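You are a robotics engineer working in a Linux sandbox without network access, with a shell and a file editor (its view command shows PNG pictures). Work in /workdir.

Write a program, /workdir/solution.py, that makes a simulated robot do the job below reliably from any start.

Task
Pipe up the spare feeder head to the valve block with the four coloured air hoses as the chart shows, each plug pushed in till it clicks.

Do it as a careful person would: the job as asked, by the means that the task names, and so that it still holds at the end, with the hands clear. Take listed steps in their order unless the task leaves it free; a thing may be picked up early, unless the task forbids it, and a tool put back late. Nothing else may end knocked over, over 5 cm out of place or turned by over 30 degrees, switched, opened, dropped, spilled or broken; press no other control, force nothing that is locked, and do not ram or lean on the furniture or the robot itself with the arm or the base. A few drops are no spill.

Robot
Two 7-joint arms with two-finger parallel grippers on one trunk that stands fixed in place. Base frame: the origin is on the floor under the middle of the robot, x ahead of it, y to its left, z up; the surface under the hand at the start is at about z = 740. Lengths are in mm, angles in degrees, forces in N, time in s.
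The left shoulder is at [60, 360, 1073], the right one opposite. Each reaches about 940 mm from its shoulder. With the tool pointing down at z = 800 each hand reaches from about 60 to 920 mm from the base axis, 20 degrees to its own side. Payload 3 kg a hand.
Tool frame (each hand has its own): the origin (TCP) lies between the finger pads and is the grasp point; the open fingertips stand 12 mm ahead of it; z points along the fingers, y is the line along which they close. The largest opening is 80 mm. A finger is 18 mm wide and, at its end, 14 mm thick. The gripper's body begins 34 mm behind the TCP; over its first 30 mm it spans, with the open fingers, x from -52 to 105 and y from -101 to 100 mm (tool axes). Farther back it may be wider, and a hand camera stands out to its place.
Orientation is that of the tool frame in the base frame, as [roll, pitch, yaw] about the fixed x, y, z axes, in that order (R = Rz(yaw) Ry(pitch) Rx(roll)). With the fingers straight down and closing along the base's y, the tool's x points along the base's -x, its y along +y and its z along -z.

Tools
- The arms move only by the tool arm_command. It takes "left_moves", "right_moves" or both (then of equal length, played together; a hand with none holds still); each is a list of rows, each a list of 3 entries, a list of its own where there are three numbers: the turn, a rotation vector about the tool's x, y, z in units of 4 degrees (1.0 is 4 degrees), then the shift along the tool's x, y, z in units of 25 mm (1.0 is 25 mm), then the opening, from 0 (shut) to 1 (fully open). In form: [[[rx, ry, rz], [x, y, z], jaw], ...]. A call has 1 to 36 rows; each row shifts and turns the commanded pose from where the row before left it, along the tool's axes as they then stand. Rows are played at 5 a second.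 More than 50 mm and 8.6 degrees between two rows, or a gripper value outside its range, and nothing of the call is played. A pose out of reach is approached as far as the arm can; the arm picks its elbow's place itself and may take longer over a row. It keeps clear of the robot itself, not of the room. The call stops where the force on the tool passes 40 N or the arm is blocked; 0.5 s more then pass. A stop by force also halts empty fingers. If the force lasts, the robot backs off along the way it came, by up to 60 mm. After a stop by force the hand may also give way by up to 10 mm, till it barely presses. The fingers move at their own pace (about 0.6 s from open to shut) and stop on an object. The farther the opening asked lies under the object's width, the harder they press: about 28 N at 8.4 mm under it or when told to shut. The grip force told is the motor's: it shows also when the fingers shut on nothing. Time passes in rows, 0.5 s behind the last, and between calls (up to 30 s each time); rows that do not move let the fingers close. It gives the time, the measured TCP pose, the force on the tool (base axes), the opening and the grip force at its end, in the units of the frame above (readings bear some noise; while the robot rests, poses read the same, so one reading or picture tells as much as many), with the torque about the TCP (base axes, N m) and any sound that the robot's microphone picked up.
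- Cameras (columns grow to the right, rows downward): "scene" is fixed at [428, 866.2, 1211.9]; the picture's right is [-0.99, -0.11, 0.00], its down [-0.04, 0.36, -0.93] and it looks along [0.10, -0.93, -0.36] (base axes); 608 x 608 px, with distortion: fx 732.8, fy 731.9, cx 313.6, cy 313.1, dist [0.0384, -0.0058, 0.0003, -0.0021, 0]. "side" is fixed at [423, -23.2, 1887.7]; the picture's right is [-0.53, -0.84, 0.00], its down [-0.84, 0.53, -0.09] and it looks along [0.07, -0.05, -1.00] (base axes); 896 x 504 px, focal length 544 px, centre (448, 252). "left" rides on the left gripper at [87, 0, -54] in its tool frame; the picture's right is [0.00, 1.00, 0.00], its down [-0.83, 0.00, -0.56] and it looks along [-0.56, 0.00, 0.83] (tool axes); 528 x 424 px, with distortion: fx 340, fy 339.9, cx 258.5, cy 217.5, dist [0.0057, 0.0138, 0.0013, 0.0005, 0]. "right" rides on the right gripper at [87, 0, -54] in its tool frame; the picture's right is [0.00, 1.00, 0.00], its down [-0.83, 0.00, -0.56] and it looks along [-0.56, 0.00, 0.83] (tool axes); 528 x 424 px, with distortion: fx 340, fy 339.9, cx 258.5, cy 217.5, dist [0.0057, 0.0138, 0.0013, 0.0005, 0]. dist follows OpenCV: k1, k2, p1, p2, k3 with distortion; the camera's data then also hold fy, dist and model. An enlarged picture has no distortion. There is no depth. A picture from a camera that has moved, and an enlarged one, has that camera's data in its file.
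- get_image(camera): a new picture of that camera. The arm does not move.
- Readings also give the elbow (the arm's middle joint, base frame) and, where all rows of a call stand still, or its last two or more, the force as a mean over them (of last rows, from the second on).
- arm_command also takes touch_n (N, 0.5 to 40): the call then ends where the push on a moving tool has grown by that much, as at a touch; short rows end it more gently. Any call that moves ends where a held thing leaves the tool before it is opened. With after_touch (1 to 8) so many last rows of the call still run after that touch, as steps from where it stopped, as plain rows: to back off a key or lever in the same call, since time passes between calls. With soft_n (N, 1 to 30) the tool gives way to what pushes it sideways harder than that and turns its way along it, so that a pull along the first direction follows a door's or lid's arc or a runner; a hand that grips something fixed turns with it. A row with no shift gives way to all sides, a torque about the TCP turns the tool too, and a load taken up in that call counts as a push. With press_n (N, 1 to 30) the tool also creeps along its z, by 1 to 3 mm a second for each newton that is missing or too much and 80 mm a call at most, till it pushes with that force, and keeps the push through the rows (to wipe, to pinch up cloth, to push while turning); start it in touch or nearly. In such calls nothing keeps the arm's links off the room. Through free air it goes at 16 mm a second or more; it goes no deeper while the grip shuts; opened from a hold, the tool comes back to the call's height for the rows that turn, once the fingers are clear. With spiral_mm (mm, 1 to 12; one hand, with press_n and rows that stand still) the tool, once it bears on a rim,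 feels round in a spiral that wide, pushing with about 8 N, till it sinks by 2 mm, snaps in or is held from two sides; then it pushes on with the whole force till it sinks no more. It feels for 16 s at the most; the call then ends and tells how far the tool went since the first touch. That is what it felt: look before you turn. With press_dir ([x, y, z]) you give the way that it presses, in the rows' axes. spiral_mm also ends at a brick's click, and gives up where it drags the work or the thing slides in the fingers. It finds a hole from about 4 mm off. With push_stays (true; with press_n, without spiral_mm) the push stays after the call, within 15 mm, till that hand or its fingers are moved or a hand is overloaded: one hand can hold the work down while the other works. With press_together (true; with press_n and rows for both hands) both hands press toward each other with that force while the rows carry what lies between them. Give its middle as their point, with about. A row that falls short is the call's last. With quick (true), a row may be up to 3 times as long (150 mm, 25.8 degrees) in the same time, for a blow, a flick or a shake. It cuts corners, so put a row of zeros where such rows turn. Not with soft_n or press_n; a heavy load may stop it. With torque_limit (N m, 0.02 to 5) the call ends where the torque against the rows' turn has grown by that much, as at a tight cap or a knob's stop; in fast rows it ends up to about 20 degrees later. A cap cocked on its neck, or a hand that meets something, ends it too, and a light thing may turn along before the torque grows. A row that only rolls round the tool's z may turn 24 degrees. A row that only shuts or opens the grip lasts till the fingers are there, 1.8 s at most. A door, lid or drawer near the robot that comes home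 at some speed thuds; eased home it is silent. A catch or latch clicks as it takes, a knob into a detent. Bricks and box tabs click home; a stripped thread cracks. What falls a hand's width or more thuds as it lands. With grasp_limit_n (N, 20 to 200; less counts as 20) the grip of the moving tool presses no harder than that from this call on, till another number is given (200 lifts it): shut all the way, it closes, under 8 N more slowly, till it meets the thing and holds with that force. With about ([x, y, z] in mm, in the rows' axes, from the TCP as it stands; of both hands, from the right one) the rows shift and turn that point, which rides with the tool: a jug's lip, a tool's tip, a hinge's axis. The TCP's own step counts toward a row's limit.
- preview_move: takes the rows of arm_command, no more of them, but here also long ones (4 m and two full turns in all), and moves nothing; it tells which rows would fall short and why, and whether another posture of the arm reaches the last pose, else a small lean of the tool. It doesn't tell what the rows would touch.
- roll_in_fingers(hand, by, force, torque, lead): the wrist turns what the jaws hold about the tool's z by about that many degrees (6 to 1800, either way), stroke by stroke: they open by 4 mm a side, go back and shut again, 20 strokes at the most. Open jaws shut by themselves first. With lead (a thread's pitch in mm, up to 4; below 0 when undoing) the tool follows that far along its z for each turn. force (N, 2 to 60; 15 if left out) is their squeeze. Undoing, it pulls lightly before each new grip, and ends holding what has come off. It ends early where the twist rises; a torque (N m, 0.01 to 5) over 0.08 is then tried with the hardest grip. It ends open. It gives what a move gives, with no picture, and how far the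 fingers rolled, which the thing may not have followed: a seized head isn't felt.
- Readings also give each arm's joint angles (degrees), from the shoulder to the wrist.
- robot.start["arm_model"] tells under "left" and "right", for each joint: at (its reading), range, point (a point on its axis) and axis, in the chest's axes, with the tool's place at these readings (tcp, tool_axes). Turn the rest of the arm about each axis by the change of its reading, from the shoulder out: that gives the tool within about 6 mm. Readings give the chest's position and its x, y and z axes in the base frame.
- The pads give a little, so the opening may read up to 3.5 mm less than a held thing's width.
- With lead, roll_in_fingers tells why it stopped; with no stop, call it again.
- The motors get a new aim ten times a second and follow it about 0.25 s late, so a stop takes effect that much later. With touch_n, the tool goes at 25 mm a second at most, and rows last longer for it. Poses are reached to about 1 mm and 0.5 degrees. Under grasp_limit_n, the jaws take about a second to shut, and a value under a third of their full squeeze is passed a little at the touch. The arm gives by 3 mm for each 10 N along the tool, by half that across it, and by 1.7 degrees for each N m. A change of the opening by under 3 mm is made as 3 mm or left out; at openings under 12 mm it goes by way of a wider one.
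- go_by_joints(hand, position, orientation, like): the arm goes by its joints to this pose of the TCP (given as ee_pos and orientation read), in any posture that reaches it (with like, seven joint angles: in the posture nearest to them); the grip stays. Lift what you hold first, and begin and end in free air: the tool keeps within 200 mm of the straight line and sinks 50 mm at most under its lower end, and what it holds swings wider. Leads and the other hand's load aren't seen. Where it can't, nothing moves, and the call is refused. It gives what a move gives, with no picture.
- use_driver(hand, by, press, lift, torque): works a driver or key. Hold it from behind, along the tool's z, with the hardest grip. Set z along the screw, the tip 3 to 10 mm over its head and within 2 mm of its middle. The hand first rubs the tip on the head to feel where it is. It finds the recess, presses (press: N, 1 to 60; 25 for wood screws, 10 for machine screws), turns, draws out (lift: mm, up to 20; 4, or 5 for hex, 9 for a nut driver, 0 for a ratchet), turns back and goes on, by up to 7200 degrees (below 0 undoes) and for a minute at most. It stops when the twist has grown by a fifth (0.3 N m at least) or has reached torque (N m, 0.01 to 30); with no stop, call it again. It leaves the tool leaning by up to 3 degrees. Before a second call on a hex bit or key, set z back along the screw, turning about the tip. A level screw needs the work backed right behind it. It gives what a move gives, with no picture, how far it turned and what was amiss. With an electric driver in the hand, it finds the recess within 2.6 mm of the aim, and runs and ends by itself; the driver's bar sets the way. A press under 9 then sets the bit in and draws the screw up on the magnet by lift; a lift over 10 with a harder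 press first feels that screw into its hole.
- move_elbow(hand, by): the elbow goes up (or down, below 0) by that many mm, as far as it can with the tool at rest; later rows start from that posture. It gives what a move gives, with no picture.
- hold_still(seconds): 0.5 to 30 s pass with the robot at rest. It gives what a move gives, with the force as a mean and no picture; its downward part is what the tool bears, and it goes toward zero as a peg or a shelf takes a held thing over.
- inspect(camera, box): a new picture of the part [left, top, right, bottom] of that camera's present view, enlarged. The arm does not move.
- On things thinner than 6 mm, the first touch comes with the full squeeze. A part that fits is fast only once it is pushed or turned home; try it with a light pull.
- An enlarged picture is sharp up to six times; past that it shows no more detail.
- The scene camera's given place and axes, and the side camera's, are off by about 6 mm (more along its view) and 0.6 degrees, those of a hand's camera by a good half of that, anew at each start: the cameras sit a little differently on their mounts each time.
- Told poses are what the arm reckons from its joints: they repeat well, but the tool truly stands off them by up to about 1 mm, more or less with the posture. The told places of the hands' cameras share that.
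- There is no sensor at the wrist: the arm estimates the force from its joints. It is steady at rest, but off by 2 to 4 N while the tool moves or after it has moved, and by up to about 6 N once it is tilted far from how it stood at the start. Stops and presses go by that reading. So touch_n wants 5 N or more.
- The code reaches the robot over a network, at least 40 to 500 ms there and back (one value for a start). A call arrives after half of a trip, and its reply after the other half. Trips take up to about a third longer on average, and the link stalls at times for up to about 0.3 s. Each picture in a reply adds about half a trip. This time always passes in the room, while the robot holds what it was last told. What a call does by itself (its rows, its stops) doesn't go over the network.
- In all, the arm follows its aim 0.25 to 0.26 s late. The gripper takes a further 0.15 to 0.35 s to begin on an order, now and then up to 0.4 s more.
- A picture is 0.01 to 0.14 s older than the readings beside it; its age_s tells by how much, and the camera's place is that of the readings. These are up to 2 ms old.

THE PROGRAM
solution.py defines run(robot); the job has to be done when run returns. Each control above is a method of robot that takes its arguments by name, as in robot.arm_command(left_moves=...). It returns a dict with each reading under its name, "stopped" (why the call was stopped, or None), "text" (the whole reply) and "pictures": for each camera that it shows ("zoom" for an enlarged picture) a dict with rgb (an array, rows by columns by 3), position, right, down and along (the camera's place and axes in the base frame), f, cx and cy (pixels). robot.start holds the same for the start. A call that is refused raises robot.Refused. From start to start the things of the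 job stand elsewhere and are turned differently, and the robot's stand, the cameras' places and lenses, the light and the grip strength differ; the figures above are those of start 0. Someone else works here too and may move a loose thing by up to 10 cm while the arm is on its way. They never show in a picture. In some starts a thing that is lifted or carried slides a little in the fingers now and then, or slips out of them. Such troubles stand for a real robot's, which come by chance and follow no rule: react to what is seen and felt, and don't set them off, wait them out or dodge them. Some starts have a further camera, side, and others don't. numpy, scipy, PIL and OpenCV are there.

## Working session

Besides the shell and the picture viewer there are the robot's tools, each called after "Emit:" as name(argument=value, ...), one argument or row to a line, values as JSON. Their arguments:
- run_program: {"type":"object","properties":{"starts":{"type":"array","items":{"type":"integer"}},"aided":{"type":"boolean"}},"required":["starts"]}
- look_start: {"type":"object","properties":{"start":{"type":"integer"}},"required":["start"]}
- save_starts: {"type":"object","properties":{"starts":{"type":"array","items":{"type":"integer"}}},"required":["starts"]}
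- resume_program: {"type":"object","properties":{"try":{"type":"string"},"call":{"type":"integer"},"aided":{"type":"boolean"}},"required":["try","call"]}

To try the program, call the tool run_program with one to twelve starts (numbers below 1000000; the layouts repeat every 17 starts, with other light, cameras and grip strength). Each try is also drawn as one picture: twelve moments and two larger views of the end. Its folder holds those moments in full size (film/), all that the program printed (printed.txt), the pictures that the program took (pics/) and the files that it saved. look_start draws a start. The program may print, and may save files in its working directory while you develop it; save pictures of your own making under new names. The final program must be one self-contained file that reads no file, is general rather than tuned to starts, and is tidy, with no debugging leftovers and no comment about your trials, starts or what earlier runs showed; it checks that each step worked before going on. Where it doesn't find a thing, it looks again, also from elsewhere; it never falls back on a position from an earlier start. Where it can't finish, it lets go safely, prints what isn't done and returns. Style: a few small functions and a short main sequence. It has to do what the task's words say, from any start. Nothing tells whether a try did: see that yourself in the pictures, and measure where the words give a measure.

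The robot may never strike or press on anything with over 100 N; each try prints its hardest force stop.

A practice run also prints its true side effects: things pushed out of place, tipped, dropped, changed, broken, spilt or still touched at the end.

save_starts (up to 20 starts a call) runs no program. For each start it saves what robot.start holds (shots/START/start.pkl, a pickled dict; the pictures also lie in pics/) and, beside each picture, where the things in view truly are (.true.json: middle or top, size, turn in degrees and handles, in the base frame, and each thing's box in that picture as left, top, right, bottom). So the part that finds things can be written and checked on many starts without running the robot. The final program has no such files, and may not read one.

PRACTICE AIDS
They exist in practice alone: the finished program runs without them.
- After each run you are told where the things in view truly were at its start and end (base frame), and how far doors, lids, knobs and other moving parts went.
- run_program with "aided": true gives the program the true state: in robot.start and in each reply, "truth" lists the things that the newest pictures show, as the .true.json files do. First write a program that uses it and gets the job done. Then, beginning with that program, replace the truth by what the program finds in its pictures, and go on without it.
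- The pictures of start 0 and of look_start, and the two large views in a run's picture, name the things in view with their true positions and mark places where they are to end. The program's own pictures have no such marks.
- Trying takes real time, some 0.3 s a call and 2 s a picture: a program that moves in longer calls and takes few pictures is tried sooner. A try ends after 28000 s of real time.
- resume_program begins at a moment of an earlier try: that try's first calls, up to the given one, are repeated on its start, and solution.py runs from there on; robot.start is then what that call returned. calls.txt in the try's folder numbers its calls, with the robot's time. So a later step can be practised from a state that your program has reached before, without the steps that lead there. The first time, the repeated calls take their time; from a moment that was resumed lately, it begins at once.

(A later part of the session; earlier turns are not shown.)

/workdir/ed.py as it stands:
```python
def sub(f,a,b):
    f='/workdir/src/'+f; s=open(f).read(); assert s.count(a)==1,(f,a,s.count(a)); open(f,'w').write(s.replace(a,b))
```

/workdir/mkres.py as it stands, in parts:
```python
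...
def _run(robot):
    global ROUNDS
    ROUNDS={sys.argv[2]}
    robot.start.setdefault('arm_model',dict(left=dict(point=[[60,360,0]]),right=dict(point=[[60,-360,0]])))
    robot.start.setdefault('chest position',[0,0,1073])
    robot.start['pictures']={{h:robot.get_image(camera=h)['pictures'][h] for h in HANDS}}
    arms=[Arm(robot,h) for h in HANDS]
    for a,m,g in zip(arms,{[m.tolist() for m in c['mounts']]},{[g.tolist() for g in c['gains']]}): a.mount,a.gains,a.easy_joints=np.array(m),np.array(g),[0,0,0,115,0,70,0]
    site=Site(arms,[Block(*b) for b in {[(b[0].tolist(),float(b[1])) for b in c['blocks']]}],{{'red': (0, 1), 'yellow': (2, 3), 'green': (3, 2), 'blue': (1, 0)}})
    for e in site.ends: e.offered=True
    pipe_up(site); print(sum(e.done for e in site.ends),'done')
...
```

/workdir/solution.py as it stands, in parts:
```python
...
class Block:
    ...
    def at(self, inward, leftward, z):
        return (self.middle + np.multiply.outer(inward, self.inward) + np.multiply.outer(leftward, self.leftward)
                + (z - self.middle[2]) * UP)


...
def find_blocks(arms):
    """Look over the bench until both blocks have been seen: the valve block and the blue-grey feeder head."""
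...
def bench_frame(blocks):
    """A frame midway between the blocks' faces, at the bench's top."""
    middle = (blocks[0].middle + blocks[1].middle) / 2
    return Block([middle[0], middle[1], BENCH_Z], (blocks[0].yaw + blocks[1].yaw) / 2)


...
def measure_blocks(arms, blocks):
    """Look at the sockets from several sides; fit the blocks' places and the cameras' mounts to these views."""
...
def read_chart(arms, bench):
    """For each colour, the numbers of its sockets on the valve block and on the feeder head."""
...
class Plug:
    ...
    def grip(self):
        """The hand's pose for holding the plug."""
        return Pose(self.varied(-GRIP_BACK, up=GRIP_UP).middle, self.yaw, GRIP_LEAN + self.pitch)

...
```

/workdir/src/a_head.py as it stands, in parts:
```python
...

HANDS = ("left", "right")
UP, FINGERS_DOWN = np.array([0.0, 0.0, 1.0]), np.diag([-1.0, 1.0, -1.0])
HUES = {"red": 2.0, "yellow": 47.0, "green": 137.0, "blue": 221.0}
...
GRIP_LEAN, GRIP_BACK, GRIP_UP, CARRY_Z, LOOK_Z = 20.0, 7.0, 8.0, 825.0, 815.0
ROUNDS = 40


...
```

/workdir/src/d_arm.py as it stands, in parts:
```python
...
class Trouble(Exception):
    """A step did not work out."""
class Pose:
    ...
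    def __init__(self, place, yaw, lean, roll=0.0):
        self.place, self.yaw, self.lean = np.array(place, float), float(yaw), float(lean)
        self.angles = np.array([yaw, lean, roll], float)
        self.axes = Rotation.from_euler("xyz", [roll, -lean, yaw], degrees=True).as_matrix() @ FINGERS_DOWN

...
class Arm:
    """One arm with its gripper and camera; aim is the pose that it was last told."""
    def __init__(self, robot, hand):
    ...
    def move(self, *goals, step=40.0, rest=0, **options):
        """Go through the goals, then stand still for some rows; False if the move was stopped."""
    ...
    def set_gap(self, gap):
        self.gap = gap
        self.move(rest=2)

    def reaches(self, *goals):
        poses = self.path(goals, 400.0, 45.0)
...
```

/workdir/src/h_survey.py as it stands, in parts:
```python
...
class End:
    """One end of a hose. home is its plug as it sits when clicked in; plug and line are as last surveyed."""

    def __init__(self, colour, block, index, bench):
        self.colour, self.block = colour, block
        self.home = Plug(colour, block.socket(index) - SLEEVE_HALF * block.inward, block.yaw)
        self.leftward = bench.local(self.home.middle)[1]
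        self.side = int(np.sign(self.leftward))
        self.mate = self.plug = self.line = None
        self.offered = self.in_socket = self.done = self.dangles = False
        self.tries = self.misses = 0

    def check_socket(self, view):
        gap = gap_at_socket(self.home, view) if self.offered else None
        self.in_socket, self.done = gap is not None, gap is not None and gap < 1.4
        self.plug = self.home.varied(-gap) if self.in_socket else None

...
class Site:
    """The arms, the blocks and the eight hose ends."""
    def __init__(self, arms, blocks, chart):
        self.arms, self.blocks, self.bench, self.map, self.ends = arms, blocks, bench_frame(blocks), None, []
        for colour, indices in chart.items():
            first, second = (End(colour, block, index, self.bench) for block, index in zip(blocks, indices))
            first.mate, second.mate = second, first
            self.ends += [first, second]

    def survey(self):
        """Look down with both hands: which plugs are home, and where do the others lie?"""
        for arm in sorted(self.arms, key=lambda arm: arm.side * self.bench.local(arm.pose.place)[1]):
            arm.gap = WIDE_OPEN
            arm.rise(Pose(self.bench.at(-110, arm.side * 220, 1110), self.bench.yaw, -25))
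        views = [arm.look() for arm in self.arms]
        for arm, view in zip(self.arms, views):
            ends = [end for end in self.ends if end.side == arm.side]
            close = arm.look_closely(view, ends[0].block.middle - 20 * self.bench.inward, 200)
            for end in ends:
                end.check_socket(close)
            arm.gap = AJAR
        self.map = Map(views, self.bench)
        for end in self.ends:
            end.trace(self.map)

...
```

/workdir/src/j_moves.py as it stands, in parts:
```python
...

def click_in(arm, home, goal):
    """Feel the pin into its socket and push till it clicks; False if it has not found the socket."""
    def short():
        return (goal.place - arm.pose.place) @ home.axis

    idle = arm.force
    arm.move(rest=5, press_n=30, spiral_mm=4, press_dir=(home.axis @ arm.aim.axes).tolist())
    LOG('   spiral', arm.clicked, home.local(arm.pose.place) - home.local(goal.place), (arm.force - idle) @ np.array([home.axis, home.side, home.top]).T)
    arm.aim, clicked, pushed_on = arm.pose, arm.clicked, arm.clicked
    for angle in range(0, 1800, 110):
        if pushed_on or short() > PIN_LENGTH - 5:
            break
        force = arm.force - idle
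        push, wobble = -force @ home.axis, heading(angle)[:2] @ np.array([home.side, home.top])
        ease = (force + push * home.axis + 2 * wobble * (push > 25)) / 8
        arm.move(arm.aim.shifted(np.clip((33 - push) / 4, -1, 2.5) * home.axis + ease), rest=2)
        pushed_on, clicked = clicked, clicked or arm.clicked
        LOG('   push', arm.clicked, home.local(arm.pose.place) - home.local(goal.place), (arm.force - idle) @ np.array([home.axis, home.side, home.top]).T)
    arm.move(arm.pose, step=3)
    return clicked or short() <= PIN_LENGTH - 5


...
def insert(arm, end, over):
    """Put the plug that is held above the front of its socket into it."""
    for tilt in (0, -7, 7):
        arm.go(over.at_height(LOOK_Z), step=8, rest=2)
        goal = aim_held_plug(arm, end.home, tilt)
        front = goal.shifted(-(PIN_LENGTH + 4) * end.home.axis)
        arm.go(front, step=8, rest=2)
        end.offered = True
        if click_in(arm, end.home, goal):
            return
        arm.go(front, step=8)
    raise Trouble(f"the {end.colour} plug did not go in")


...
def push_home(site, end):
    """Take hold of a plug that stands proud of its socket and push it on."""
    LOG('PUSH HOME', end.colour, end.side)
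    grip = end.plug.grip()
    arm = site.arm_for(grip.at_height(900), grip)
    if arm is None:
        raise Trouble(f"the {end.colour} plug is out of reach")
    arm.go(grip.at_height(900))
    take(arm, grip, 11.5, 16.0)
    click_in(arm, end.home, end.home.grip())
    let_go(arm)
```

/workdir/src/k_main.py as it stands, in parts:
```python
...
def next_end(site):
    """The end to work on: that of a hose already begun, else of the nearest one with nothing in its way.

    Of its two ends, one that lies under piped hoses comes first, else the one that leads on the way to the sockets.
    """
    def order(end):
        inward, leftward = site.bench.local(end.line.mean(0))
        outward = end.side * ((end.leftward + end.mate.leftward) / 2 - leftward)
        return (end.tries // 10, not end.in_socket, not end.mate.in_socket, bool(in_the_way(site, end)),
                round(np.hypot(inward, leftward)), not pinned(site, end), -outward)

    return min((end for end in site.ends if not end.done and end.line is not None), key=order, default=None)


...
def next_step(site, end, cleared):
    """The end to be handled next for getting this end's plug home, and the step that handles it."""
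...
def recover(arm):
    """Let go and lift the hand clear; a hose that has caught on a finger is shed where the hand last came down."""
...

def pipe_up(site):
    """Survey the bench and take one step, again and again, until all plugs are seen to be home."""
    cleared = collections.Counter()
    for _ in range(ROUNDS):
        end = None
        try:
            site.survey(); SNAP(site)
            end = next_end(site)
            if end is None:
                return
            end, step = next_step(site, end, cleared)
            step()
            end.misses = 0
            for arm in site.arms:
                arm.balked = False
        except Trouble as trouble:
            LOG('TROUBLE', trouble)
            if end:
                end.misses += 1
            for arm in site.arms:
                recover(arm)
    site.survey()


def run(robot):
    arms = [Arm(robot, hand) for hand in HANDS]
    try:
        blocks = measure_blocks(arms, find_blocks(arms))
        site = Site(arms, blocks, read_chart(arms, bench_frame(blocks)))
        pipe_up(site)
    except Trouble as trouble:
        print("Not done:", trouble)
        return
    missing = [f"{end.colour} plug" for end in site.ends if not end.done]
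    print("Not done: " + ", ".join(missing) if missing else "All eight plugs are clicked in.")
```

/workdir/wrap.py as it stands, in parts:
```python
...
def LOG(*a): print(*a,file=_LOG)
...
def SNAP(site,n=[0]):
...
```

```bash
cd /workdir && awk '/^SURVEY 14/,/^SURVEY 16/' runs/024_start49/log.txt | grep -v '^#' | cut -c1-120; for r in 019_start15 019_start6; do echo == $r; grep -v '^#' runs/$r/log.txt | grep -v socket | awk '/^CONNECT|^PUSH/{if(n>8||p)printf "%s",buf; buf="";n=0;p=/^PUSH/} {buf=buf $0 "\n"} /push/{n++} END{if(n>8||p)printf "%s",buf}' | cut -c1-100; done
```

```text
SURVEY 14 done 3
CONNECT green 1 right [ -98.2 -321.7] -25
   lying [-1.8 -0.6 -0.7] 1 0.6 0.09
   held [ 0.2 -0.7] 0.25
   spiral False [-3.5 -0.5 -1.3] [-10.5  -2.1  -2. ]
   push False [-3.6 -0.6 -1.3] [-10.4  -0.4   0.6]
   push False [-3.6 -0.6 -1.3] [-18.4  -2.3   2.2]
   push False [-3.3 -0.4 -1.3] [-24.9  -3.    2.3]
   push False [-3.2 -0.5 -1.3] [-28.9  -3.9   3.6]
   push False [-2.7 -0.2 -1.4] [-31.1  -4.3   2.9]
   push False [-2.6 -0.2 -1.4] [-30.4  -2.3   2.4]
   push False [-2.4 -0.2 -1.4] [-31.2  -1.3   2.4]
   push False [-0.9 -0.4 -1.3] [-30.4  -2.7   2.8]
   push False [-0.8 -0.5 -1.3] [-30.   -1.6   1.3]
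   push False [-0.7 -0.6 -1.3] [-29.7  -1.6   1.2]
   push False [ 0.5 -0.6 -1.4] [-29.7  -1.    1.7]
   push False [ 0.5 -0.6 -1.4] [-30.   -0.    0.3]
   push False [ 1.9 -0.5 -1.4] [-31.1  -3.2   1.5]
   push False [ 2.  -0.6 -1.4] [-31.   -3.2   1.5]
   push False [ 2.  -0.6 -1.4] [-31.2  -2.   -0.1]
   push False [ 2.5 -0.6 -1. ] [-30.7  -0.8  -0.4]
   push False [ 3.  -0.6 -1. ] [-31.   -0.8  -0.3]
   socket green 4.6 0.99
   socket blue -0.4 1.0
   socket red 0.2 1.0
   socket blue 0.6 1.0
SURVEY 15 done 3
PUSH HOME green 1
   spiral False [-2.6 -1.1  2.1] [-7.   1.  -1.1]
   push False [-2.6 -1.   2.2] [-4.7 -1.4 -1. ]
   push False [-2.6 -0.9  2.3] [-12.9  -2.3   0.7]
   push False [-0.9 -0.6  2.3] [-14.4  -1.7   1.2]
   push True [ 0.9 -0.6  2.2] [-17.5  -1.4   3. ]
   push False [ 1.2 -0.5  1.8] [-23.2  -1.6   2.8]
   socket green -1.0 1.0
   socket blue -0.4 1.0
   socket red 0.0 1.0
   socket blue 0.0 1.0
SURVEY 16 done 4
== 019_start15
CONNECT blue 1 right [-172.4  148.8] 74
   lying [ 0.4  0.9 -0.6] -1 -0.4 0.21
      truth-est [ 1.7 -0.3  1.1] yaw 0 tilt 90
   held [-1.  -0.7] 0.3
      truth-est [1.2 0.5 0. ] yaw 1 tilt 90
   spiral False [-3.3 -0.4  1.7] [-7.9  0.5  0.3]
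   push False [-3.2 -0.6  1.7] [-16.8   1.6  -8.3]
   push False [-3.2 -0.6  1.8] [-25.1  -1.3  -4.9]
   push False [-3.1 -0.6  1.8] [-32.   -3.6  -3.5]
   push False [-3.1 -0.6  1.7] [-34.9  -4.1  -1.4]
   push False [-3.1 -0.6  1.7] [-32.8  -1.9  -2. ]
   push False [-3.  -0.6  1.7] [-32.7  -1.9  -2. ]
   push False [-3.  -0.6  1.7] [-30.8  -0.1  -0.9]
   push False [-2.9 -0.6  1.7] [-33.4  -2.4  -0.2]
   push False [-2.9 -0.7  1.7] [-31.   -0.2  -0.9]
   push False [-2.9 -0.6  1.7] [-33.6  -0.3  -0.4]
   push False [-2.9 -0.6  1.7] [-33.5  -0.3  -0.5]
   push False [-2.9 -0.6  1.7] [-33.5  -0.3  -0.5]
   push False [-2.9 -0.6  1.7] [-33.5  -0.3  -0.5]
   push False [-2.8 -0.6  1.7] [-31.1  -0.4  -0.9]
   push False [-2.8 -0.6  1.7] [-33.6  -0.4  -0.4]
   push False [-2.8 -0.6  1.7] [-33.5  -0.4  -0.5]
   push False [-2.8 -0.6  1.7] [-33.5  -0.4  -0.5]
SURVEY 8 done 5
PUSH HOME blue 1
   spiral False [-2.1  0.  -0.1] [-8.6 -0.4  0.6]
   push False [-2.1  0.  -0.1] [-10.6   3.4   1.3]
   push False [-2.1  0.  -0.1] [-16.8   4.3   2.5]
   push False [-2.   0.  -0.1] [-24.    3.1   3.3]
   push True [ 1.8  0.3 -0.4] [-18.8   0.8   0.4]
   push False [ 1.8  0.3 -0.4] [-23.    0.8   1.3]
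SURVEY 9 done 6
SHIFT green 1 right lean 0.0 [-101.4 -261.2] -9 -> [-205.5 -262.8] -9
SURVEY 10 done 6
SHIFT green 1 right lean 0.0 [-119.8 -293.9] -21 -> [-144.8 -275.4] -21
SURVEY 11 done 6
SHIFT green 1 right lean 0.0 [-135.7 -277.6] -19 -> [-126.9 -260.6] -19
SURVEY 12 done 6
== 019_start6
CONNECT yellow -1 left [-171.3   63.4] -12
   lying [-1.5 -0.1 -0.3] -1 1.1 0.15
      truth-est [ 1.9 -1.8  0.8] yaw 0 tilt 90
   held [-2.5  4.5] 0.2
      truth-est [ 0.6 -0.1 -0.6] yaw 0 tilt 90
   spiral False [-4.1 -1.3  0.4] [-11.1  -2.1  -1.5]
   push False [-4.1 -1.6  0.4] [-8.6  3.6  0.8]
   push False [-4.1 -1.6  0.4] [-13.5   4.2   1.7]
   push False [-4.1 -1.6  0.4] [-18.1   4.5   2.5]
   push False [-4.  -1.6  0.4] [-24.6   5.8   4. ]
   push False [-4.  -1.6  0.5] [-28.    3.    2.2]
   push False [-3.9 -1.6  0.5] [-30.6   4.1   3. ]
   push False [-3.9 -1.6  0.5] [-30.5   4.2   3. ]
   push False [-3.8 -1.6  0.5] [-31.9   2.3   1.1]
   push False [-3.8 -1.5  0.5] [-31.9   2.4   1.2]
   push False [-3.8 -1.5  0.4] [-31.5   0.3   0.5]
   push False [-3.7 -1.4  0.4] [-31.4   0.4   0.5]
   push False [-3.6 -1.3  0.3] [-33.1   1.6   0.9]
   push False [-3.4 -1.3  0.2] [-32.6   1.4   0.7]
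   push False [-3.3 -1.3  0.2] [-32.3   1.4   0.7]
   push False [-3.3 -1.3  0.2] [-31.  -0.  -1.]
   push True [ 3.  -1.2 -0.5] [-22.2  -2.4  -4.2]
   push False [ 3.  -1.3 -0.6] [-24.1  -0.8  -4.2]
SURVEY 4 done 3
CONNECT blue -1 left [-103.4  315.8] -26
   lying [ 0.1 -0.9 -0.4] -1 0.7 0.09
      truth-est [ 2.3 -1.3 -0.1] yaw 0 tilt 90
   held [-0.   3.6] 0.16
      truth-est [ 4.3 -0.1 -0.6] yaw 0 tilt 90
   spiral False [-6.8 -1.2  3.2] [-9.7  1.3  0.7]
   push False [-6.8 -1.2  3.2] [-7.8  1.7  1.6]
   push False [-6.8 -1.3  3.2] [-13.1   4.5   2.4]
   push False [-6.7 -1.3  3.3] [-19.8   5.5   3. ]
   push False [-6.6 -1.2  3.3] [-24.4   2.6   0.3]
   push False [-6.6 -1.3  3.3] [-29.6   5.1   1.1]
   push False [-6.5 -1.3  3.4] [-31.9   3.7   0.8]
   push False [-6.5 -1.3  3.4] [-31.8   3.8   0.8]
   push False [-6.5 -1.2  3.4] [-31.6   1.4   0.2]
   push False [-6.4 -1.2  3.4] [-31.6   1.4   0.2]
   push False [-6.2 -1.1  3.4] [-34.1   2.8   0.6]
   push False [-6.2 -0.9  3.3] [-31.2  -1.   -0.5]
   push False [-6.  -1.4  3.3] [-33.6   2.2   0.4]
   push False [-6.  -1.3  3.3] [-31.2  -1.1  -0.5]
   push False [-5.9 -1.3  3.3] [-31.2  -1.   -0.5]
   push False [-5.8 -1.3  3.3] [-33.8   0.2  -0.1]
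   push False [-5.6 -1.4  3.2] [-33.8   2.6   0.5]
   push False [-5.6 -1.3  3.2] [-31.2  -1.   -0.5]
SURVEY 8 done 6
PUSH HOME blue -1
   spiral False [-3.7 -1.3 -2.2] [-9.3  0.2  0.2]
   push False [-3.7 -1.4 -2.2] [-10.9  -2.1   1.9]
   push False [-3.7 -1.4 -2.2] [-16.3  -2.3   2.8]
   push False [-3.6 -1.4 -2.3] [-23.4  -2.5   4.1]
   push True [ 0.1 -1.6 -2.6] [-19.2   0.4  -0. ]
   push False [ 0.4 -1.6 -2.7] [-24.8  -0.8   1.8]
SURVEY 9 done 7
```

```bash
cd /workdir && python3 - <<'E'
from ed import sub
sub('d_arm.py','''        self.gap = gap
        self.move(rest=2)
''','''        self.gap = gap
        if not self.move(rest=2):
            self.move(rest=2)
''')
sub('h_survey.py','''        self.offered = self.in_socket = self.done = self.dangles = False
''','''        self.offered = self.pushed_home = self.in_socket = self.done = self.dangles = False
''')
sub('h_survey.py','''        self.in_socket, self.done = gap is not None, gap is not None and gap < 1.4
''','''        self.in_socket = gap is not None
        self.done = self.in_socket and self.pushed_home and gap < 1.4
''')
sub('h_survey.py','''    def survey(self):
        """Look down with both hands: which plugs are home, and where do the others lie?"""
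''','''    def survey(self, failures):
        """Look down with both hands, from elsewhere after failures: which plugs are home, and where are the others?"""
        inward, outward = ((-110, 220), (-150, 260), (-90, 200))[failures // 2 % 3]
''')
sub('h_survey.py','self.bench.at(-110, arm.side * 220, 1110)','self.bench.at(inward, arm.side * outward, 1110)')
sub('j_moves.py','''def click_in(arm, home, goal):''','''def click_in(arm, end, goal):''')
sub('j_moves.py','''    idle = arm.force
''','''    home, idle, end.offered = end.home, arm.force, True
''')
sub('j_moves.py','''    arm.move(arm.pose, step=3)
''','''    arm.move(arm.pose, step=3)
    end.pushed_home = clicked
''')
sub('j_moves.py','''        end.offered = True
        if click_in(arm, end.home, goal):''','''        if click_in(arm, end, goal):''')
sub('j_moves.py','''    """Take hold of a plug that stands proud of its socket and push it on."""''','''    """Take hold of a plug that stands proud of its socket, or was not heard to click, and push it on."""''')
sub('j_moves.py','''    click_in(arm, end.home, end.home.grip())
''','''    click_in(arm, end, end.home.grip())
    end.pushed_home = True
''')
sub('a_head.py','ROUNDS = 40\n','ROUNDS, FAILURES_IN_A_ROW = 50, 12\n')
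s=open('src/k_main.py').read()
s=s[:s.index('def pipe_up')]+'''def pipe_up(site):
    """Survey the bench and take one step, again and again, until all plugs are seen to be home."""
    cleared, failures = collections.Counter(), 0
    for rounds_left in range(ROUNDS, -1, -1):
        end = None
        try:
            site.survey(failures); SNAP(site)
            if not (site.left_to_do() and rounds_left):
                return
            end, step = next_step(site, next_end(site), cleared)
            step()
            end.misses = failures = 0
            for arm in site.arms:
                arm.balked = False
        except Trouble as trouble:
            LOG('TROUBLE', trouble)
            for arm in site.arms:
                recover(arm)
            failures += 1
            if failures == FAILURES_IN_A_ROW:
                print("Giving up:", trouble)
                return
            if end:
                end.misses += 1


def run(robot):
    arms = [Arm(robot, hand) for hand in HANDS]
    try:
        blocks = measure_blocks(arms, find_blocks(arms))
        site = Site(arms, blocks, read_chart(arms, bench_frame(blocks)))
    except Trouble as trouble:
        print("No hose is piped:", trouble)
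        return
    pipe_up(site)
    missing = ", ".join(end.name for end in site.left_to_do())
    print(f"Not clicked in: {missing}." if missing else "All eight plugs are clicked in.")
'''
s=s.replace('''    return min((end for end in site.ends if not end.done and end.line is not None), key=order, default=None)
''','''    seen = [end for end in site.left_to_do() if end.line is not None]
    if not seen:
        raise Trouble("a hose is not in sight")
    return min(seen, key=order)
''')
open('src/k_main.py','w').write(s)
sub('h_survey.py','''    def __init__(self, colour, block, index, bench):
        self.colour, self.block = colour, block
''','''    def __init__(self, colour, block, index, block_name, bench):
        self.colour, self.block, self.name = colour, block, f"the {colour} plug at the {block_name}"
''')
sub('h_survey.py','''            first, second = (End(colour, block, index, self.bench) for block, index in zip(blocks, indices))
''','''            first, second = (End(colour, *socket, self.bench) for socket in zip(blocks, indices, BLOCK_NAMES))
''')
sub('h_survey.py','''    def survey(self, failures):''','''    def left_to_do(self):
        return [end for end in self.ends if not end.done]

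    def survey(self, failures):''')
sub('a_head.py','HANDS = ("left", "right")\n','HANDS, BLOCK_NAMES = ("left", "right"), ("valve block", "feeder head")\n')
E
sed -i 's/for e in site.ends: e.offered=True/for e in site.ends: e.offered=e.pushed_home=True/' mkres.py
python3 mk.py wrap.py && python3 -m pyflakes solution.py 2>&1 | head; python3 -c "
for l in range(17): print(l,[s for s in range(100,200) if s%17==l])"
```

```text
python3.13: No module named pyflakes
0 [102, 119, 136, 153, 170, 187]
1 [103, 120, 137, 154, 171, 188]
2 [104, 121, 138, 155, 172, 189]
3 [105, 122, 139, 156, 173, 190]
4 [106, 123, 140, 157, 174, 191]
5 [107, 124, 141, 158, 175, 192]
6 [108, 125, 142, 159, 176, 193]
7 [109, 126, 143, 160, 177, 194]
8 [110, 127, 144, 161, 178, 195]
9 [111, 128, 145, 162, 179, 196]
10 [112, 129, 146, 163, 180, 197]
11 [113, 130, 147, 164, 181, 198]
12 [114, 131, 148, 165, 182, 199]
13 [115, 132, 149, 166, 183]
14 [116, 133, 150, 167, 184]
15 [100, 117, 134, 151, 168, 185]
16 [101, 118, 135, 152, 169, 186]
```

Emit:
run_program(
  starts=[100,102,103,105,106,108,109,110,111,112,113,114],
)

```text
start 100: the program ran to its end; ended at 464 s after 333 calls; force stops 0; side effects: none; picture: runs/027_start100/film.png
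truly, at the start (base frame, mm): red air hose middle [473.0, -77.0, 743.0]; red hose plug middle [593.0, -63.0, 747.0], turned -105.0 degrees; red hose plug middle [570.0, -150.0, 747.0], turned -105.0 degrees; blue air hose middle [467.0, 279.0, 743.0]; blue hose plug middle [553.0, 363.0, 747.0], turned -67.0 degrees; blue hose plug middle [588.0, 280.0, 747.0], turned -67.0 degrees; yellow air hose middle [354.0, -9.0, 740.0]; yellow hose plug middle [457.0, 54.0, 747.0], turned -79.0 degrees; yellow hose plug middle [471.0, -34.0, 748.0], turned -80.0 degrees; green air hose middle [629.0, -305.0, 743.0]; green hose plug middle [750.0, -296.0, 747.0], turned -108.0 degrees; green hose plug middle [722.0, -382.0, 747.0], turned -108.0 degrees; hose chart middle [903.0, 118.0, 913.0], turned -79.0 degrees
truly, at the end (base frame, mm): red air hose middle [562.0, 57.0, 771.0]; red hose plug middle [607.0, 221.0, 790.0], turned -75.0 degrees; red hose plug middle [674.0, -69.0, 790.0], turned -77.0 degrees; blue air hose middle [542.0, 52.0, 769.0]; blue hose plug middle [617.0, 177.0, 790.0], turned -77.0 degrees; blue hose plug middle [664.0, -24.0, 790.0], turned -77.0 degrees; yellow air hose middle [582.0, -32.0, 773.0]; yellow hose plug middle [628.0, 132.0, 790.0], turned -76.0 degrees; yellow hose plug middle [695.0, -158.0, 790.0], turned -77.0 degrees; green air hose middle [562.0, -36.0, 771.0]; green hose plug middle [638.0, 87.0, 790.0], turned -77.0 degrees; green hose plug middle [685.0, -114.0, 790.0], turned -77.0 degrees
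All eight plugs are clicked in.

start 102: the program ran to its end; ended at 519 s after 340 calls; force stops 0; side effects: none; picture: runs/027_start102/film.png
truly, at the start (base frame, mm): red air hose middle [479.0, -89.0, 743.0]; red hose plug middle [600.0, -83.0, 747.0], turned -109.0 degrees; red hose plug middle [570.0, -168.0, 747.0], turned -109.0 degrees; blue air hose middle [529.0, 296.0, 743.0]; blue hose plug middle [636.0, 241.0, 747.0], turned -139.0 degrees; blue hose plug middle [567.0, 182.0, 747.0], turned -139.0 degrees; yellow air hose middle [460.0, 48.0, 743.0]; yellow hose plug middle [579.0, 62.0, 747.0], turned -105.0 degrees; yellow hose plug middle [556.0, -25.0, 747.0], turned -105.0 degrees; green air hose middle [392.0, -397.0, 743.0]; green hose plug middle [495.0, -333.0, 747.0], turned -80.0 degrees; green hose plug middle [510.0, -422.0, 747.0], turned -80.0 degrees; hose chart middle [866.0, -222.0, 913.0], turned -117.0 degrees
truly, at the end (base frame, mm): red air hose middle [585.0, 5.0, 771.0]; red hose plug middle [694.0, 135.0, 790.0], turned -101.0 degrees; red hose plug middle [633.0, -157.0, 790.0], turned -102.0 degrees; blue air hose middle [564.0, 8.0, 768.0]; blue hose plug middle [684.0, 90.0, 790.0], turned -102.0 degrees; blue hose plug middle [642.0, -112.0, 790.0], turned -102.0 degrees; yellow air hose middle [565.0, -85.0, 773.0]; yellow hose plug middle [675.0, 44.0, 790.0], turned -101.0 degrees; yellow hose plug middle [614.0, -247.0, 790.0], turned -103.0 degrees; green air hose middle [545.0, -80.0, 771.0]; green hose plug middle [666.0, 0.0, 790.0], turned -102.0 degrees; green hose plug middle [624.0, -202.0, 790.0], turned -101.0 degrees; hose chart middle [866.0, -222.0, 913.0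], turned -117.0 degrees
All eight plugs are clicked in.

start 103: the program ran to its end; ended at 368 s after 278 calls; force stops 0; side effects: none; picture: runs/027_start103/film.png
truly, at the start (base frame, mm): red air hose middle [378.0, -35.0, 743.0]; red hose plug middle [497.0, -47.0, 747.0], turned -118.0 degrees; red hose plug middle [455.0, -127.0, 747.0], turned -118.0 degrees; blue air hose middle [288.0, 437.0, 743.0]; blue hose plug middle [408.0, 424.0, 747.0], turned -118.0 degrees; blue hose plug middle [365.0, 345.0, 747.0], turned -118.0 degrees; yellow air hose middle [305.0, 257.0, 743.0]; yellow hose plug middle [425.0, 250.0, 747.0], turned -115.0 degrees; yellow hose plug middle [387.0, 168.0, 747.0], turned -115.0 degrees; green air hose middle [382.0, -312.0, 743.0]; green hose plug middle [451.0, -214.0, 747.0], turned -57.0 degrees; green hose plug middle [500.0, -289.0, 747.0], turned -57.0 degrees; hose chart middle [802.0, 13.0, 913.0], turned -97.0 degrees
truly, at the end (base frame, mm): red air hose middle [475.0, 137.0, 771.0]; red hose plug middle [549.0, 290.0, 790.0], turned -86.0 degrees; red hose plug middle [562.0, -7.0, 790.0], turned -88.0 degrees; blue air hose middle [455.0, 136.0, 769.0]; blue hose plug middle [551.0, 244.0, 790.0], turned -87.0 degrees; blue hose plug middle [560.0, 39.0, 790.0], turned -88.0 degrees; yellow air hose middle [479.0, 46.0, 774.0]; yellow hose plug middle [553.0, 198.0, 790.0], turned -87.0 degrees; yellow hose plug middle [566.0, -99.0, 790.0], turned -88.0 degrees; green air hose middle [457.0, 46.0, 772.0]; green hose plug middle [555.0, 152.0, 790.0], turned -87.0 degrees; green hose plug middle [564.0, -53.0, 790.0], turned -88.0 degrees; hose chart middle [802.0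, 13.0, 913.0], turned -97.0 degrees
All eight plugs are clicked in.

start 105: the program ran to its end; ended at 468 s after 335 calls; force stops 0; side effects: none; picture: runs/027_start105/film.png
truly, at the start (base frame, mm): red air hose middle [475.0, -28.0, 743.0]; red hose plug middle [595.0, -27.0, 747.0], turned -111.0 degrees; red hose plug middle [562.0, -110.0, 747.0], turned -111.0 degrees; blue air hose middle [313.0, 415.0, 741.0]; blue hose plug middle [433.0, 413.0, 747.0], turned -112.0 degrees; blue hose plug middle [399.0, 331.0, 747.0], turned -112.0 degrees; yellow air hose middle [486.0, 221.0, 743.0]; yellow hose plug middle [568.0, 309.0, 747.0], turned -65.0 degrees; yellow hose plug middle [606.0, 228.0, 747.0], turned -65.0 degrees; green air hose middle [584.0, -181.0, 743.0]; green hose plug middle [698.0, -145.0, 747.0], turned -94.0 degrees; green hose plug middle [692.0, -234.0, 747.0], turned -94.0 degrees; hose chart middle [910.0, 37.0, 913.0], turned -94.0 degrees
truly, at the end (base frame, mm): red air hose middle [560.0, 147.0, 773.0]; red hose plug middle [619.0, 306.0, 790.0], turned -81.0 degrees; red hose plug middle [661.0, 12.0, 790.0], turned -83.0 degrees; blue air hose middle [540.0, 143.0, 771.0]; blue hose plug middle [626.0, 261.0, 790.0], turned -82.0 degrees; blue hose plug middle [655.0, 57.0, 790.0], turned -82.0 degrees; yellow air hose middle [574.0, 56.0, 771.0]; yellow hose plug middle [632.0, 215.0, 790.0], turned -81.0 degrees; yellow hose plug middle [675.0, -80.0, 790.0], turned -82.0 degrees; green air hose middle [553.0, 54.0, 768.0]; green hose plug middle [639.0, 170.0, 790.0], turned -82.0 degrees; green hose plug middle [668.0, -34.0, 790.0], turned -82.0 degrees; hose chart middle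 [910.0, 37.0, 913.0], turned -94.0 degrees
All eight plugs are clicked in.

start 106: the program ran to its end; ended at 442 s after 329 calls; force stops 0; side effects: none; picture: runs/027_start106/film.png
truly, at the start (base frame, mm): red air hose middle [544.0, -75.0, 743.0]; red hose plug middle [664.0, -65.0, 747.0], turned -107.0 degrees; red hose plug middle [638.0, -151.0, 747.0], turned -107.0 degrees; blue air hose middle [499.0, 404.0, 741.0]; blue hose plug middle [617.0, 381.0, 747.0], turned -123.0 degrees; blue hose plug middle [569.0, 306.0, 747.0], turned -123.0 degrees; yellow air hose middle [492.0, 139.0, 743.0]; yellow hose plug middle [612.0, 124.0, 747.0], turned -119.0 degrees; yellow hose plug middle [568.0, 45.0, 747.0], turned -119.0 degrees; green air hose middle [396.0, -285.0, 743.0]; green hose plug middle [516.0, -280.0, 747.0], turned -109.0 degrees; green hose plug middle [486.0, -364.0, 747.0], turned -109.0 degrees; hose chart middle [946.0, -98.0, 913.0], turned -109.0 degrees
truly, at the end (base frame, mm): red air hose middle [628.0, 57.0, 772.0]; red hose plug middle [742.0, 183.0, 790.0], turned -103.0 degrees; red hose plug middle [671.0, -106.0, 790.0], turned -104.0 degrees; blue air hose middle [607.0, 61.0, 772.0]; blue hose plug middle [731.0, 138.0, 790.0], turned -104.0 degrees; blue hose plug middle [682.0, -62.0, 790.0], turned -104.0 degrees; yellow air hose middle [605.0, -31.0, 773.0]; yellow hose plug middle [720.0, 93.0, 790.0], turned -103.0 degrees; yellow hose plug middle [648.0, -195.0, 790.0], turned -105.0 degrees; green air hose middle [585.0, -25.0, 770.0]; green hose plug middle [709.0, 49.0, 790.0], turned -104.0 degrees; green hose plug middle [659.0, -151.0, 790.0], turned -104.0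 degrees
All eight plugs are clicked in.

start 108: the program ran to its end; ended at 485 s after 342 calls; force stops 0; side effects: none; picture: runs/027_start108/film.png
truly, at the start (base frame, mm): red air hose middle [365.0, -186.0, 743.0]; red hose plug middle [464.0, -117.0, 747.0], turned -77.0 degrees; red hose plug middle [484.0, -205.0, 747.0], turned -77.0 degrees; blue air hose middle [350.0, 428.0, 743.0]; blue hose plug middle [470.0, 416.0, 747.0], turned -117.0 degrees; blue hose plug middle [429.0, 337.0, 747.0], turned -117.0 degrees; yellow air hose middle [288.0, 150.0, 743.0]; yellow hose plug middle [404.0, 182.0, 747.0], turned -96.0 degrees; yellow hose plug middle [395.0, 93.0, 747.0], turned -96.0 degrees; green air hose middle [343.0, -309.0, 743.0]; green hose plug middle [462.0, -292.0, 747.0], turned -103.0 degrees; green hose plug middle [441.0, -379.0, 747.0], turned -103.0 degrees; hose chart middle [814.0, -71.0, 913.0], turned -92.0 degrees
truly, at the end (base frame, mm): red air hose middle [445.0, 69.0, 772.0]; red hose plug middle [523.0, 219.0, 790.0], turned -89.0 degrees; red hose plug middle [527.0, -79.0, 790.0], turned -90.0 degrees; blue air hose middle [423.0, 67.0, 773.0]; blue hose plug middle [524.0, 173.0, 790.0], turned -89.0 degrees; blue hose plug middle [526.0, -33.0, 790.0], turned -89.0 degrees; yellow air hose middle [444.0, -24.0, 773.0]; yellow hose plug middle [524.0, 127.0, 790.0], turned -88.0 degrees; yellow hose plug middle [528.0, -171.0, 790.0], turned -90.0 degrees; green air hose middle [424.0, -22.0, 770.0]; green hose plug middle [525.0, 81.0, 790.0], turned -89.0 degrees; green hose plug middle [527.0, -125.0, 790.0], turned -90.0 degrees
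All eight plugs are clicked in.

start 109: the program ran to its end; ended at 602 s after 418 calls; force stops 0; side effects: none; picture: runs/027_start109/film.png
truly, at the start (base frame, mm): red air hose middle [360.0, -181.0, 743.0]; red hose plug middle [454.0, -106.0, 747.0], turned -73.0 degrees; red hose plug middle [480.0, -192.0, 747.0], turned -73.0 degrees; blue air hose middle [516.0, 210.0, 743.0]; blue hose plug middle [608.0, 288.0, 747.0], turned -72.0 degrees; blue hose plug middle [637.0, 202.0, 747.0], turned -72.0 degrees; yellow air hose middle [400.0, 11.0, 743.0]; yellow hose plug middle [514.0, 51.0, 747.0], turned -93.0 degrees; yellow hose plug middle [510.0, -39.0, 747.0], turned -93.0 degrees; green air hose middle [390.0, -371.0, 743.0]; green hose plug middle [505.0, -332.0, 747.0], turned -93.0 degrees; green hose plug middle [500.0, -422.0, 747.0], turned -93.0 degrees; hose chart middle [807.0, -167.0, 913.0], turned -94.0 degrees
truly, at the end (base frame, mm): red air hose middle [466.0, -75.0, 772.0]; red hose plug middle [550.0, 72.0, 790.0], turned -91.0 degrees; red hose plug middle [542.0, -225.0, 790.0], turned -92.0 degrees; blue air hose middle [444.0, -75.0, 772.0]; blue hose plug middle [549.0, 26.0, 790.0], turned -91.0 degrees; blue hose plug middle [544.0, -179.0, 790.0], turned -92.0 degrees; yellow air hose middle [461.0, -166.0, 777.0]; yellow hose plug middle [548.0, -20.0, 790.0], turned -91.0 degrees; yellow hose plug middle [540.0, -317.0, 790.0], turned -92.0 degrees; green air hose middle [443.0, -165.0, 765.0]; green hose plug middle [547.0, -66.0, 790.0], turned -91.0 degrees; green hose plug middle [541.0, -271.0, 790.0], turned -92.0 degrees
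All eight plugs are clicked in.

start 110: the program ran to its end; ended at 546 s after 298 calls; force stops 0; side effects: none; picture: runs/027_start110/film.png
truly, at the start (base frame, mm): red air hose middle [398.0, -357.0, 743.0]; red hose plug middle [504.0, -302.0, 747.0], turned -83.0 degrees; red hose plug middle [515.0, -391.0, 747.0], turned -83.0 degrees; blue air hose middle [383.0, 120.0, 741.0]; blue hose plug middle [499.0, 152.0, 747.0], turned -96.0 degrees; blue hose plug middle [489.0, 63.0, 747.0], turned -96.0 degrees; yellow air hose middle [495.0, -86.0, 743.0]; yellow hose plug middle [616.0, -81.0, 747.0], turned -109.0 degrees; yellow hose plug middle [586.0, -166.0, 747.0], turned -109.0 degrees; green air hose middle [321.0, -483.0, 743.0]; green hose plug middle [422.0, -418.0, 747.0], turned -79.0 degrees; green hose plug middle [439.0, -506.0, 747.0], turned -79.0 degrees; hose chart middle [793.0, -217.0, 913.0], turned -102.0 degrees
truly, at the end (base frame, mm): red air hose middle [544.0, -128.0, 774.0]; red hose plug middle [657.0, -2.0, 790.0], turned -103.0 degrees; red hose plug middle [588.0, -292.0, 790.0], turned -104.0 degrees; blue air hose middle [523.0, -125.0, 771.0]; blue hose plug middle [646.0, -47.0, 790.0], turned -103.0 degrees; blue hose plug middle [599.0, -247.0, 790.0], turned -104.0 degrees; yellow air hose middle [523.0, -218.0, 772.0]; yellow hose plug middle [636.0, -91.0, 790.0], turned -103.0 degrees; yellow hose plug middle [567.0, -381.0, 790.0], turned -104.0 degrees; green air hose middle [502.0, -212.0, 772.0]; green hose plug middle [625.0, -136.0, 790.0], turned -103.0 degrees; green hose plug middle [578.0, -337.0, 790.0], turned -103.0 degrees; hose chart middle [793.0, -217.0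, 913.0], turned -102.0 degrees
All eight plugs are clicked in.

start 111: the program ran to its end; ended at 481 s after 332 calls; force stops 0; side effects: none; picture: runs/027_start111/film.png
truly, at the start (base frame, mm): red air hose middle [622.0, -47.0, 743.0]; red hose plug middle [742.0, -49.0, 747.0], turned -113.0 degrees; red hose plug middle [708.0, -132.0, 747.0], turned -113.0 degrees; blue air hose middle [536.0, 282.0, 743.0]; blue hose plug middle [637.0, 348.0, 747.0], turned -79.0 degrees; blue hose plug middle [654.0, 260.0, 747.0], turned -79.0 degrees; yellow air hose middle [474.0, 166.0, 743.0]; yellow hose plug middle [591.0, 198.0, 747.0], turned -97.0 degrees; yellow hose plug middle [580.0, 108.0, 747.0], turned -97.0 degrees; green air hose middle [693.0, -398.0, 743.0]; green hose plug middle [781.0, -316.0, 747.0], turned -69.0 degrees; green hose plug middle [814.0, -399.0, 747.0], turned -69.0 degrees; hose chart middle [943.0, 146.0, 913.0], turned -90.0 degrees
truly, at the end (base frame, mm): red air hose middle [651.0, 69.0, 770.0]; red hose plug middle [705.0, 229.0, 790.0], turned -79.0 degrees; red hose plug middle [756.0, -64.0, 789.0], turned -81.0 degrees; blue air hose middle [631.0, 64.0, 768.0]; blue hose plug middle [713.0, 184.0, 790.0], turned -80.0 degrees; blue hose plug middle [748.0, -18.0, 790.0], turned -81.0 degrees; yellow air hose middle [666.0, -22.0, 773.0]; yellow hose plug middle [721.0, 139.0, 790.0], turned -80.0 degrees; yellow hose plug middle [772.0, -154.0, 790.0], turned -81.0 degrees; green air hose middle [645.0, -24.0, 771.0]; green hose plug middle [729.0, 94.0, 790.0], turned -80.0 degrees; green hose plug middle [764.0, -109.0, 790.0], turned -80.0 degrees; hose chart middle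 [943.0, 146.0, 913.0], turned -90.0 degrees
All eight plugs are clicked in.

start 112: the program ran to its end; ended at 456 s after 330 calls; force stops 0; side effects: none; picture: runs/027_start112/film.png
truly, at the start (base frame, mm): red air hose middle [499.0, -4.0, 743.0]; red hose plug middle [619.0, -7.0, 747.0], turned -113.0 degrees; red hose plug middle [584.0, -90.0, 747.0], turned -113.0 degrees; blue air hose middle [605.0, 423.0, 743.0]; blue hose plug middle [720.0, 389.0, 747.0], turned -129.0 degrees; blue hose plug middle [664.0, 318.0, 747.0], turned -129.0 degrees; yellow air hose middle [427.0, 31.0, 745.0]; yellow hose plug middle [542.0, 66.0, 747.0], turned -95.0 degrees; yellow hose plug middle [536.0, -22.0, 748.0], turned -96.0 degrees; green air hose middle [354.0, -309.0, 741.0]; green hose plug middle [467.0, -269.0, 747.0], turned -93.0 degrees; green hose plug middle [463.0, -358.0, 747.0], turned -92.0 degrees; hose chart middle [892.0, -43.0, 913.0], turned -84.0 degrees
truly, at the end (base frame, mm): red air hose middle [587.0, 18.0, 772.0]; red hose plug middle [678.0, 161.0, 790.0], turned -93.0 degrees; red hose plug middle [657.0, -136.0, 790.0], turned -94.0 degrees; blue air hose middle [566.0, 18.0, 772.0]; blue hose plug middle [675.0, 115.0, 790.0], turned -94.0 degrees; blue hose plug middle [661.0, -90.0, 790.0], turned -94.0 degrees; yellow air hose middle [580.0, -74.0, 774.0]; yellow hose plug middle [672.0, 69.0, 790.0], turned -93.0 degrees; yellow hose plug middle [651.0, -228.0, 790.0], turned -95.0 degrees; green air hose middle [560.0, -71.0, 770.0]; green hose plug middle [669.0, 23.0, 790.0], turned -94.0 degrees; green hose plug middle [654.0, -182.0, 790.0], turned -94.0 degrees
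All eight plugs are clicked in.

start 113: the program ran to its end; ended at 62 s after 46 calls; force stops 0; side effects: none; picture: runs/027_start113/film.png
truly, at the start (base frame, mm): red air hose middle [478.0, -177.0, 743.0]; red hose plug middle [597.0, -191.0, 747.0], turned -119.0 degrees; red hose plug middle [554.0, -270.0, 747.0], turned -119.0 degrees; blue air hose middle [462.0, 273.0, 743.0]; blue hose plug middle [571.0, 324.0, 747.0], turned -86.0 degrees; blue hose plug middle [576.0, 235.0, 747.0], turned -86.0 degrees; yellow air hose middle [367.0, 61.0, 742.0]; yellow hose plug middle [479.0, 104.0, 747.0], turned -91.0 degrees; yellow hose plug middle [478.0, 15.0, 747.0], turned -91.0 degrees; green air hose middle [334.0, -266.0, 742.0]; green hose plug middle [451.0, -238.0, 747.0], turned -98.0 degrees; green hose plug middle [438.0, -326.0, 747.0], turned -98.0 degrees; hose chart middle [877.0, -8.0, 913.0], turned -93.0 degrees
truly, at the end (base frame, mm): red air hose middle [478.0, -177.0, 743.0]; red hose plug middle [597.0, -191.0, 747.0], turned -119.0 degrees; red hose plug middle [554.0, -270.0, 747.0], turned -119.0 degrees; blue air hose middle [462.0, 273.0, 743.0]; blue hose plug middle [571.0, 324.0, 747.0], turned -86.0 degrees; blue hose plug middle [576.0, 235.0, 747.0], turned -86.0 degrees; yellow air hose middle [367.0, 61.0, 742.0]; yellow hose plug middle [479.0, 104.0, 747.0], turned -91.0 degrees; yellow hose plug middle [478.0, 15.0, 747.0], turned -91.0 degrees; green air hose middle [334.0, -266.0, 742.0]; green hose plug middle [451.0, -238.0, 747.0], turned -98.0 degrees; green hose plug middle [438.0, -326.0, 747.0], turned -98.0 degrees
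No hose is piped: too few sockets were seen

start 114: the program ran to its end; ended at 496 s after 329 calls; force stops 0; side effects: none; picture: runs/027_start114/film.png
truly, at the start (base frame, mm): red air hose middle [502.0, -175.0, 743.0]; red hose plug middle [571.0, -76.0, 747.0], turned -57.0 degrees; red hose plug middle [620.0, -152.0, 747.0], turned -57.0 degrees; blue air hose middle [362.0, 334.0, 743.0]; blue hose plug middle [474.0, 378.0, 747.0], turned -90.0 degrees; blue hose plug middle [474.0, 288.0, 747.0], turned -90.0 degrees; yellow air hose middle [480.0, 146.0, 743.0]; yellow hose plug middle [587.0, 203.0, 747.0], turned -83.0 degrees; yellow hose plug middle [597.0, 114.0, 747.0], turned -83.0 degrees; green air hose middle [594.0, -385.0, 743.0]; green hose plug middle [648.0, -278.0, 747.0], turned -49.0 degrees; green hose plug middle [707.0, -345.0, 747.0], turned -49.0 degrees; hose chart middle [885.0, -2.0, 913.0], turned -67.0 degrees
truly, at the end (base frame, mm): red air hose middle [574.0, 56.0, 775.0]; red hose plug middle [618.0, 220.0, 790.0], turned -75.0 degrees; red hose plug middle [690.0, -68.0, 790.0], turned -76.0 degrees; blue air hose middle [554.0, 50.0, 773.0]; blue hose plug middle [629.0, 176.0, 790.0], turned -76.0 degrees; blue hose plug middle [678.0, -24.0, 790.0], turned -77.0 degrees; yellow air hose middle [597.0, -33.0, 772.0]; yellow hose plug middle [640.0, 131.0, 790.0], turned -75.0 degrees; yellow hose plug middle [712.0, -157.0, 790.0], turned -77.0 degrees; green air hose middle [577.0, -37.0, 770.0]; green hose plug middle [651.0, 87.0, 790.0], turned -76.0 degrees; green hose plug middle [701.0, -113.0, 790.0], turned -76.0 degrees; hose chart middle [885.0, -2.0, 913.0],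 turned -67.0 degrees
All eight plugs are clicked in.
```

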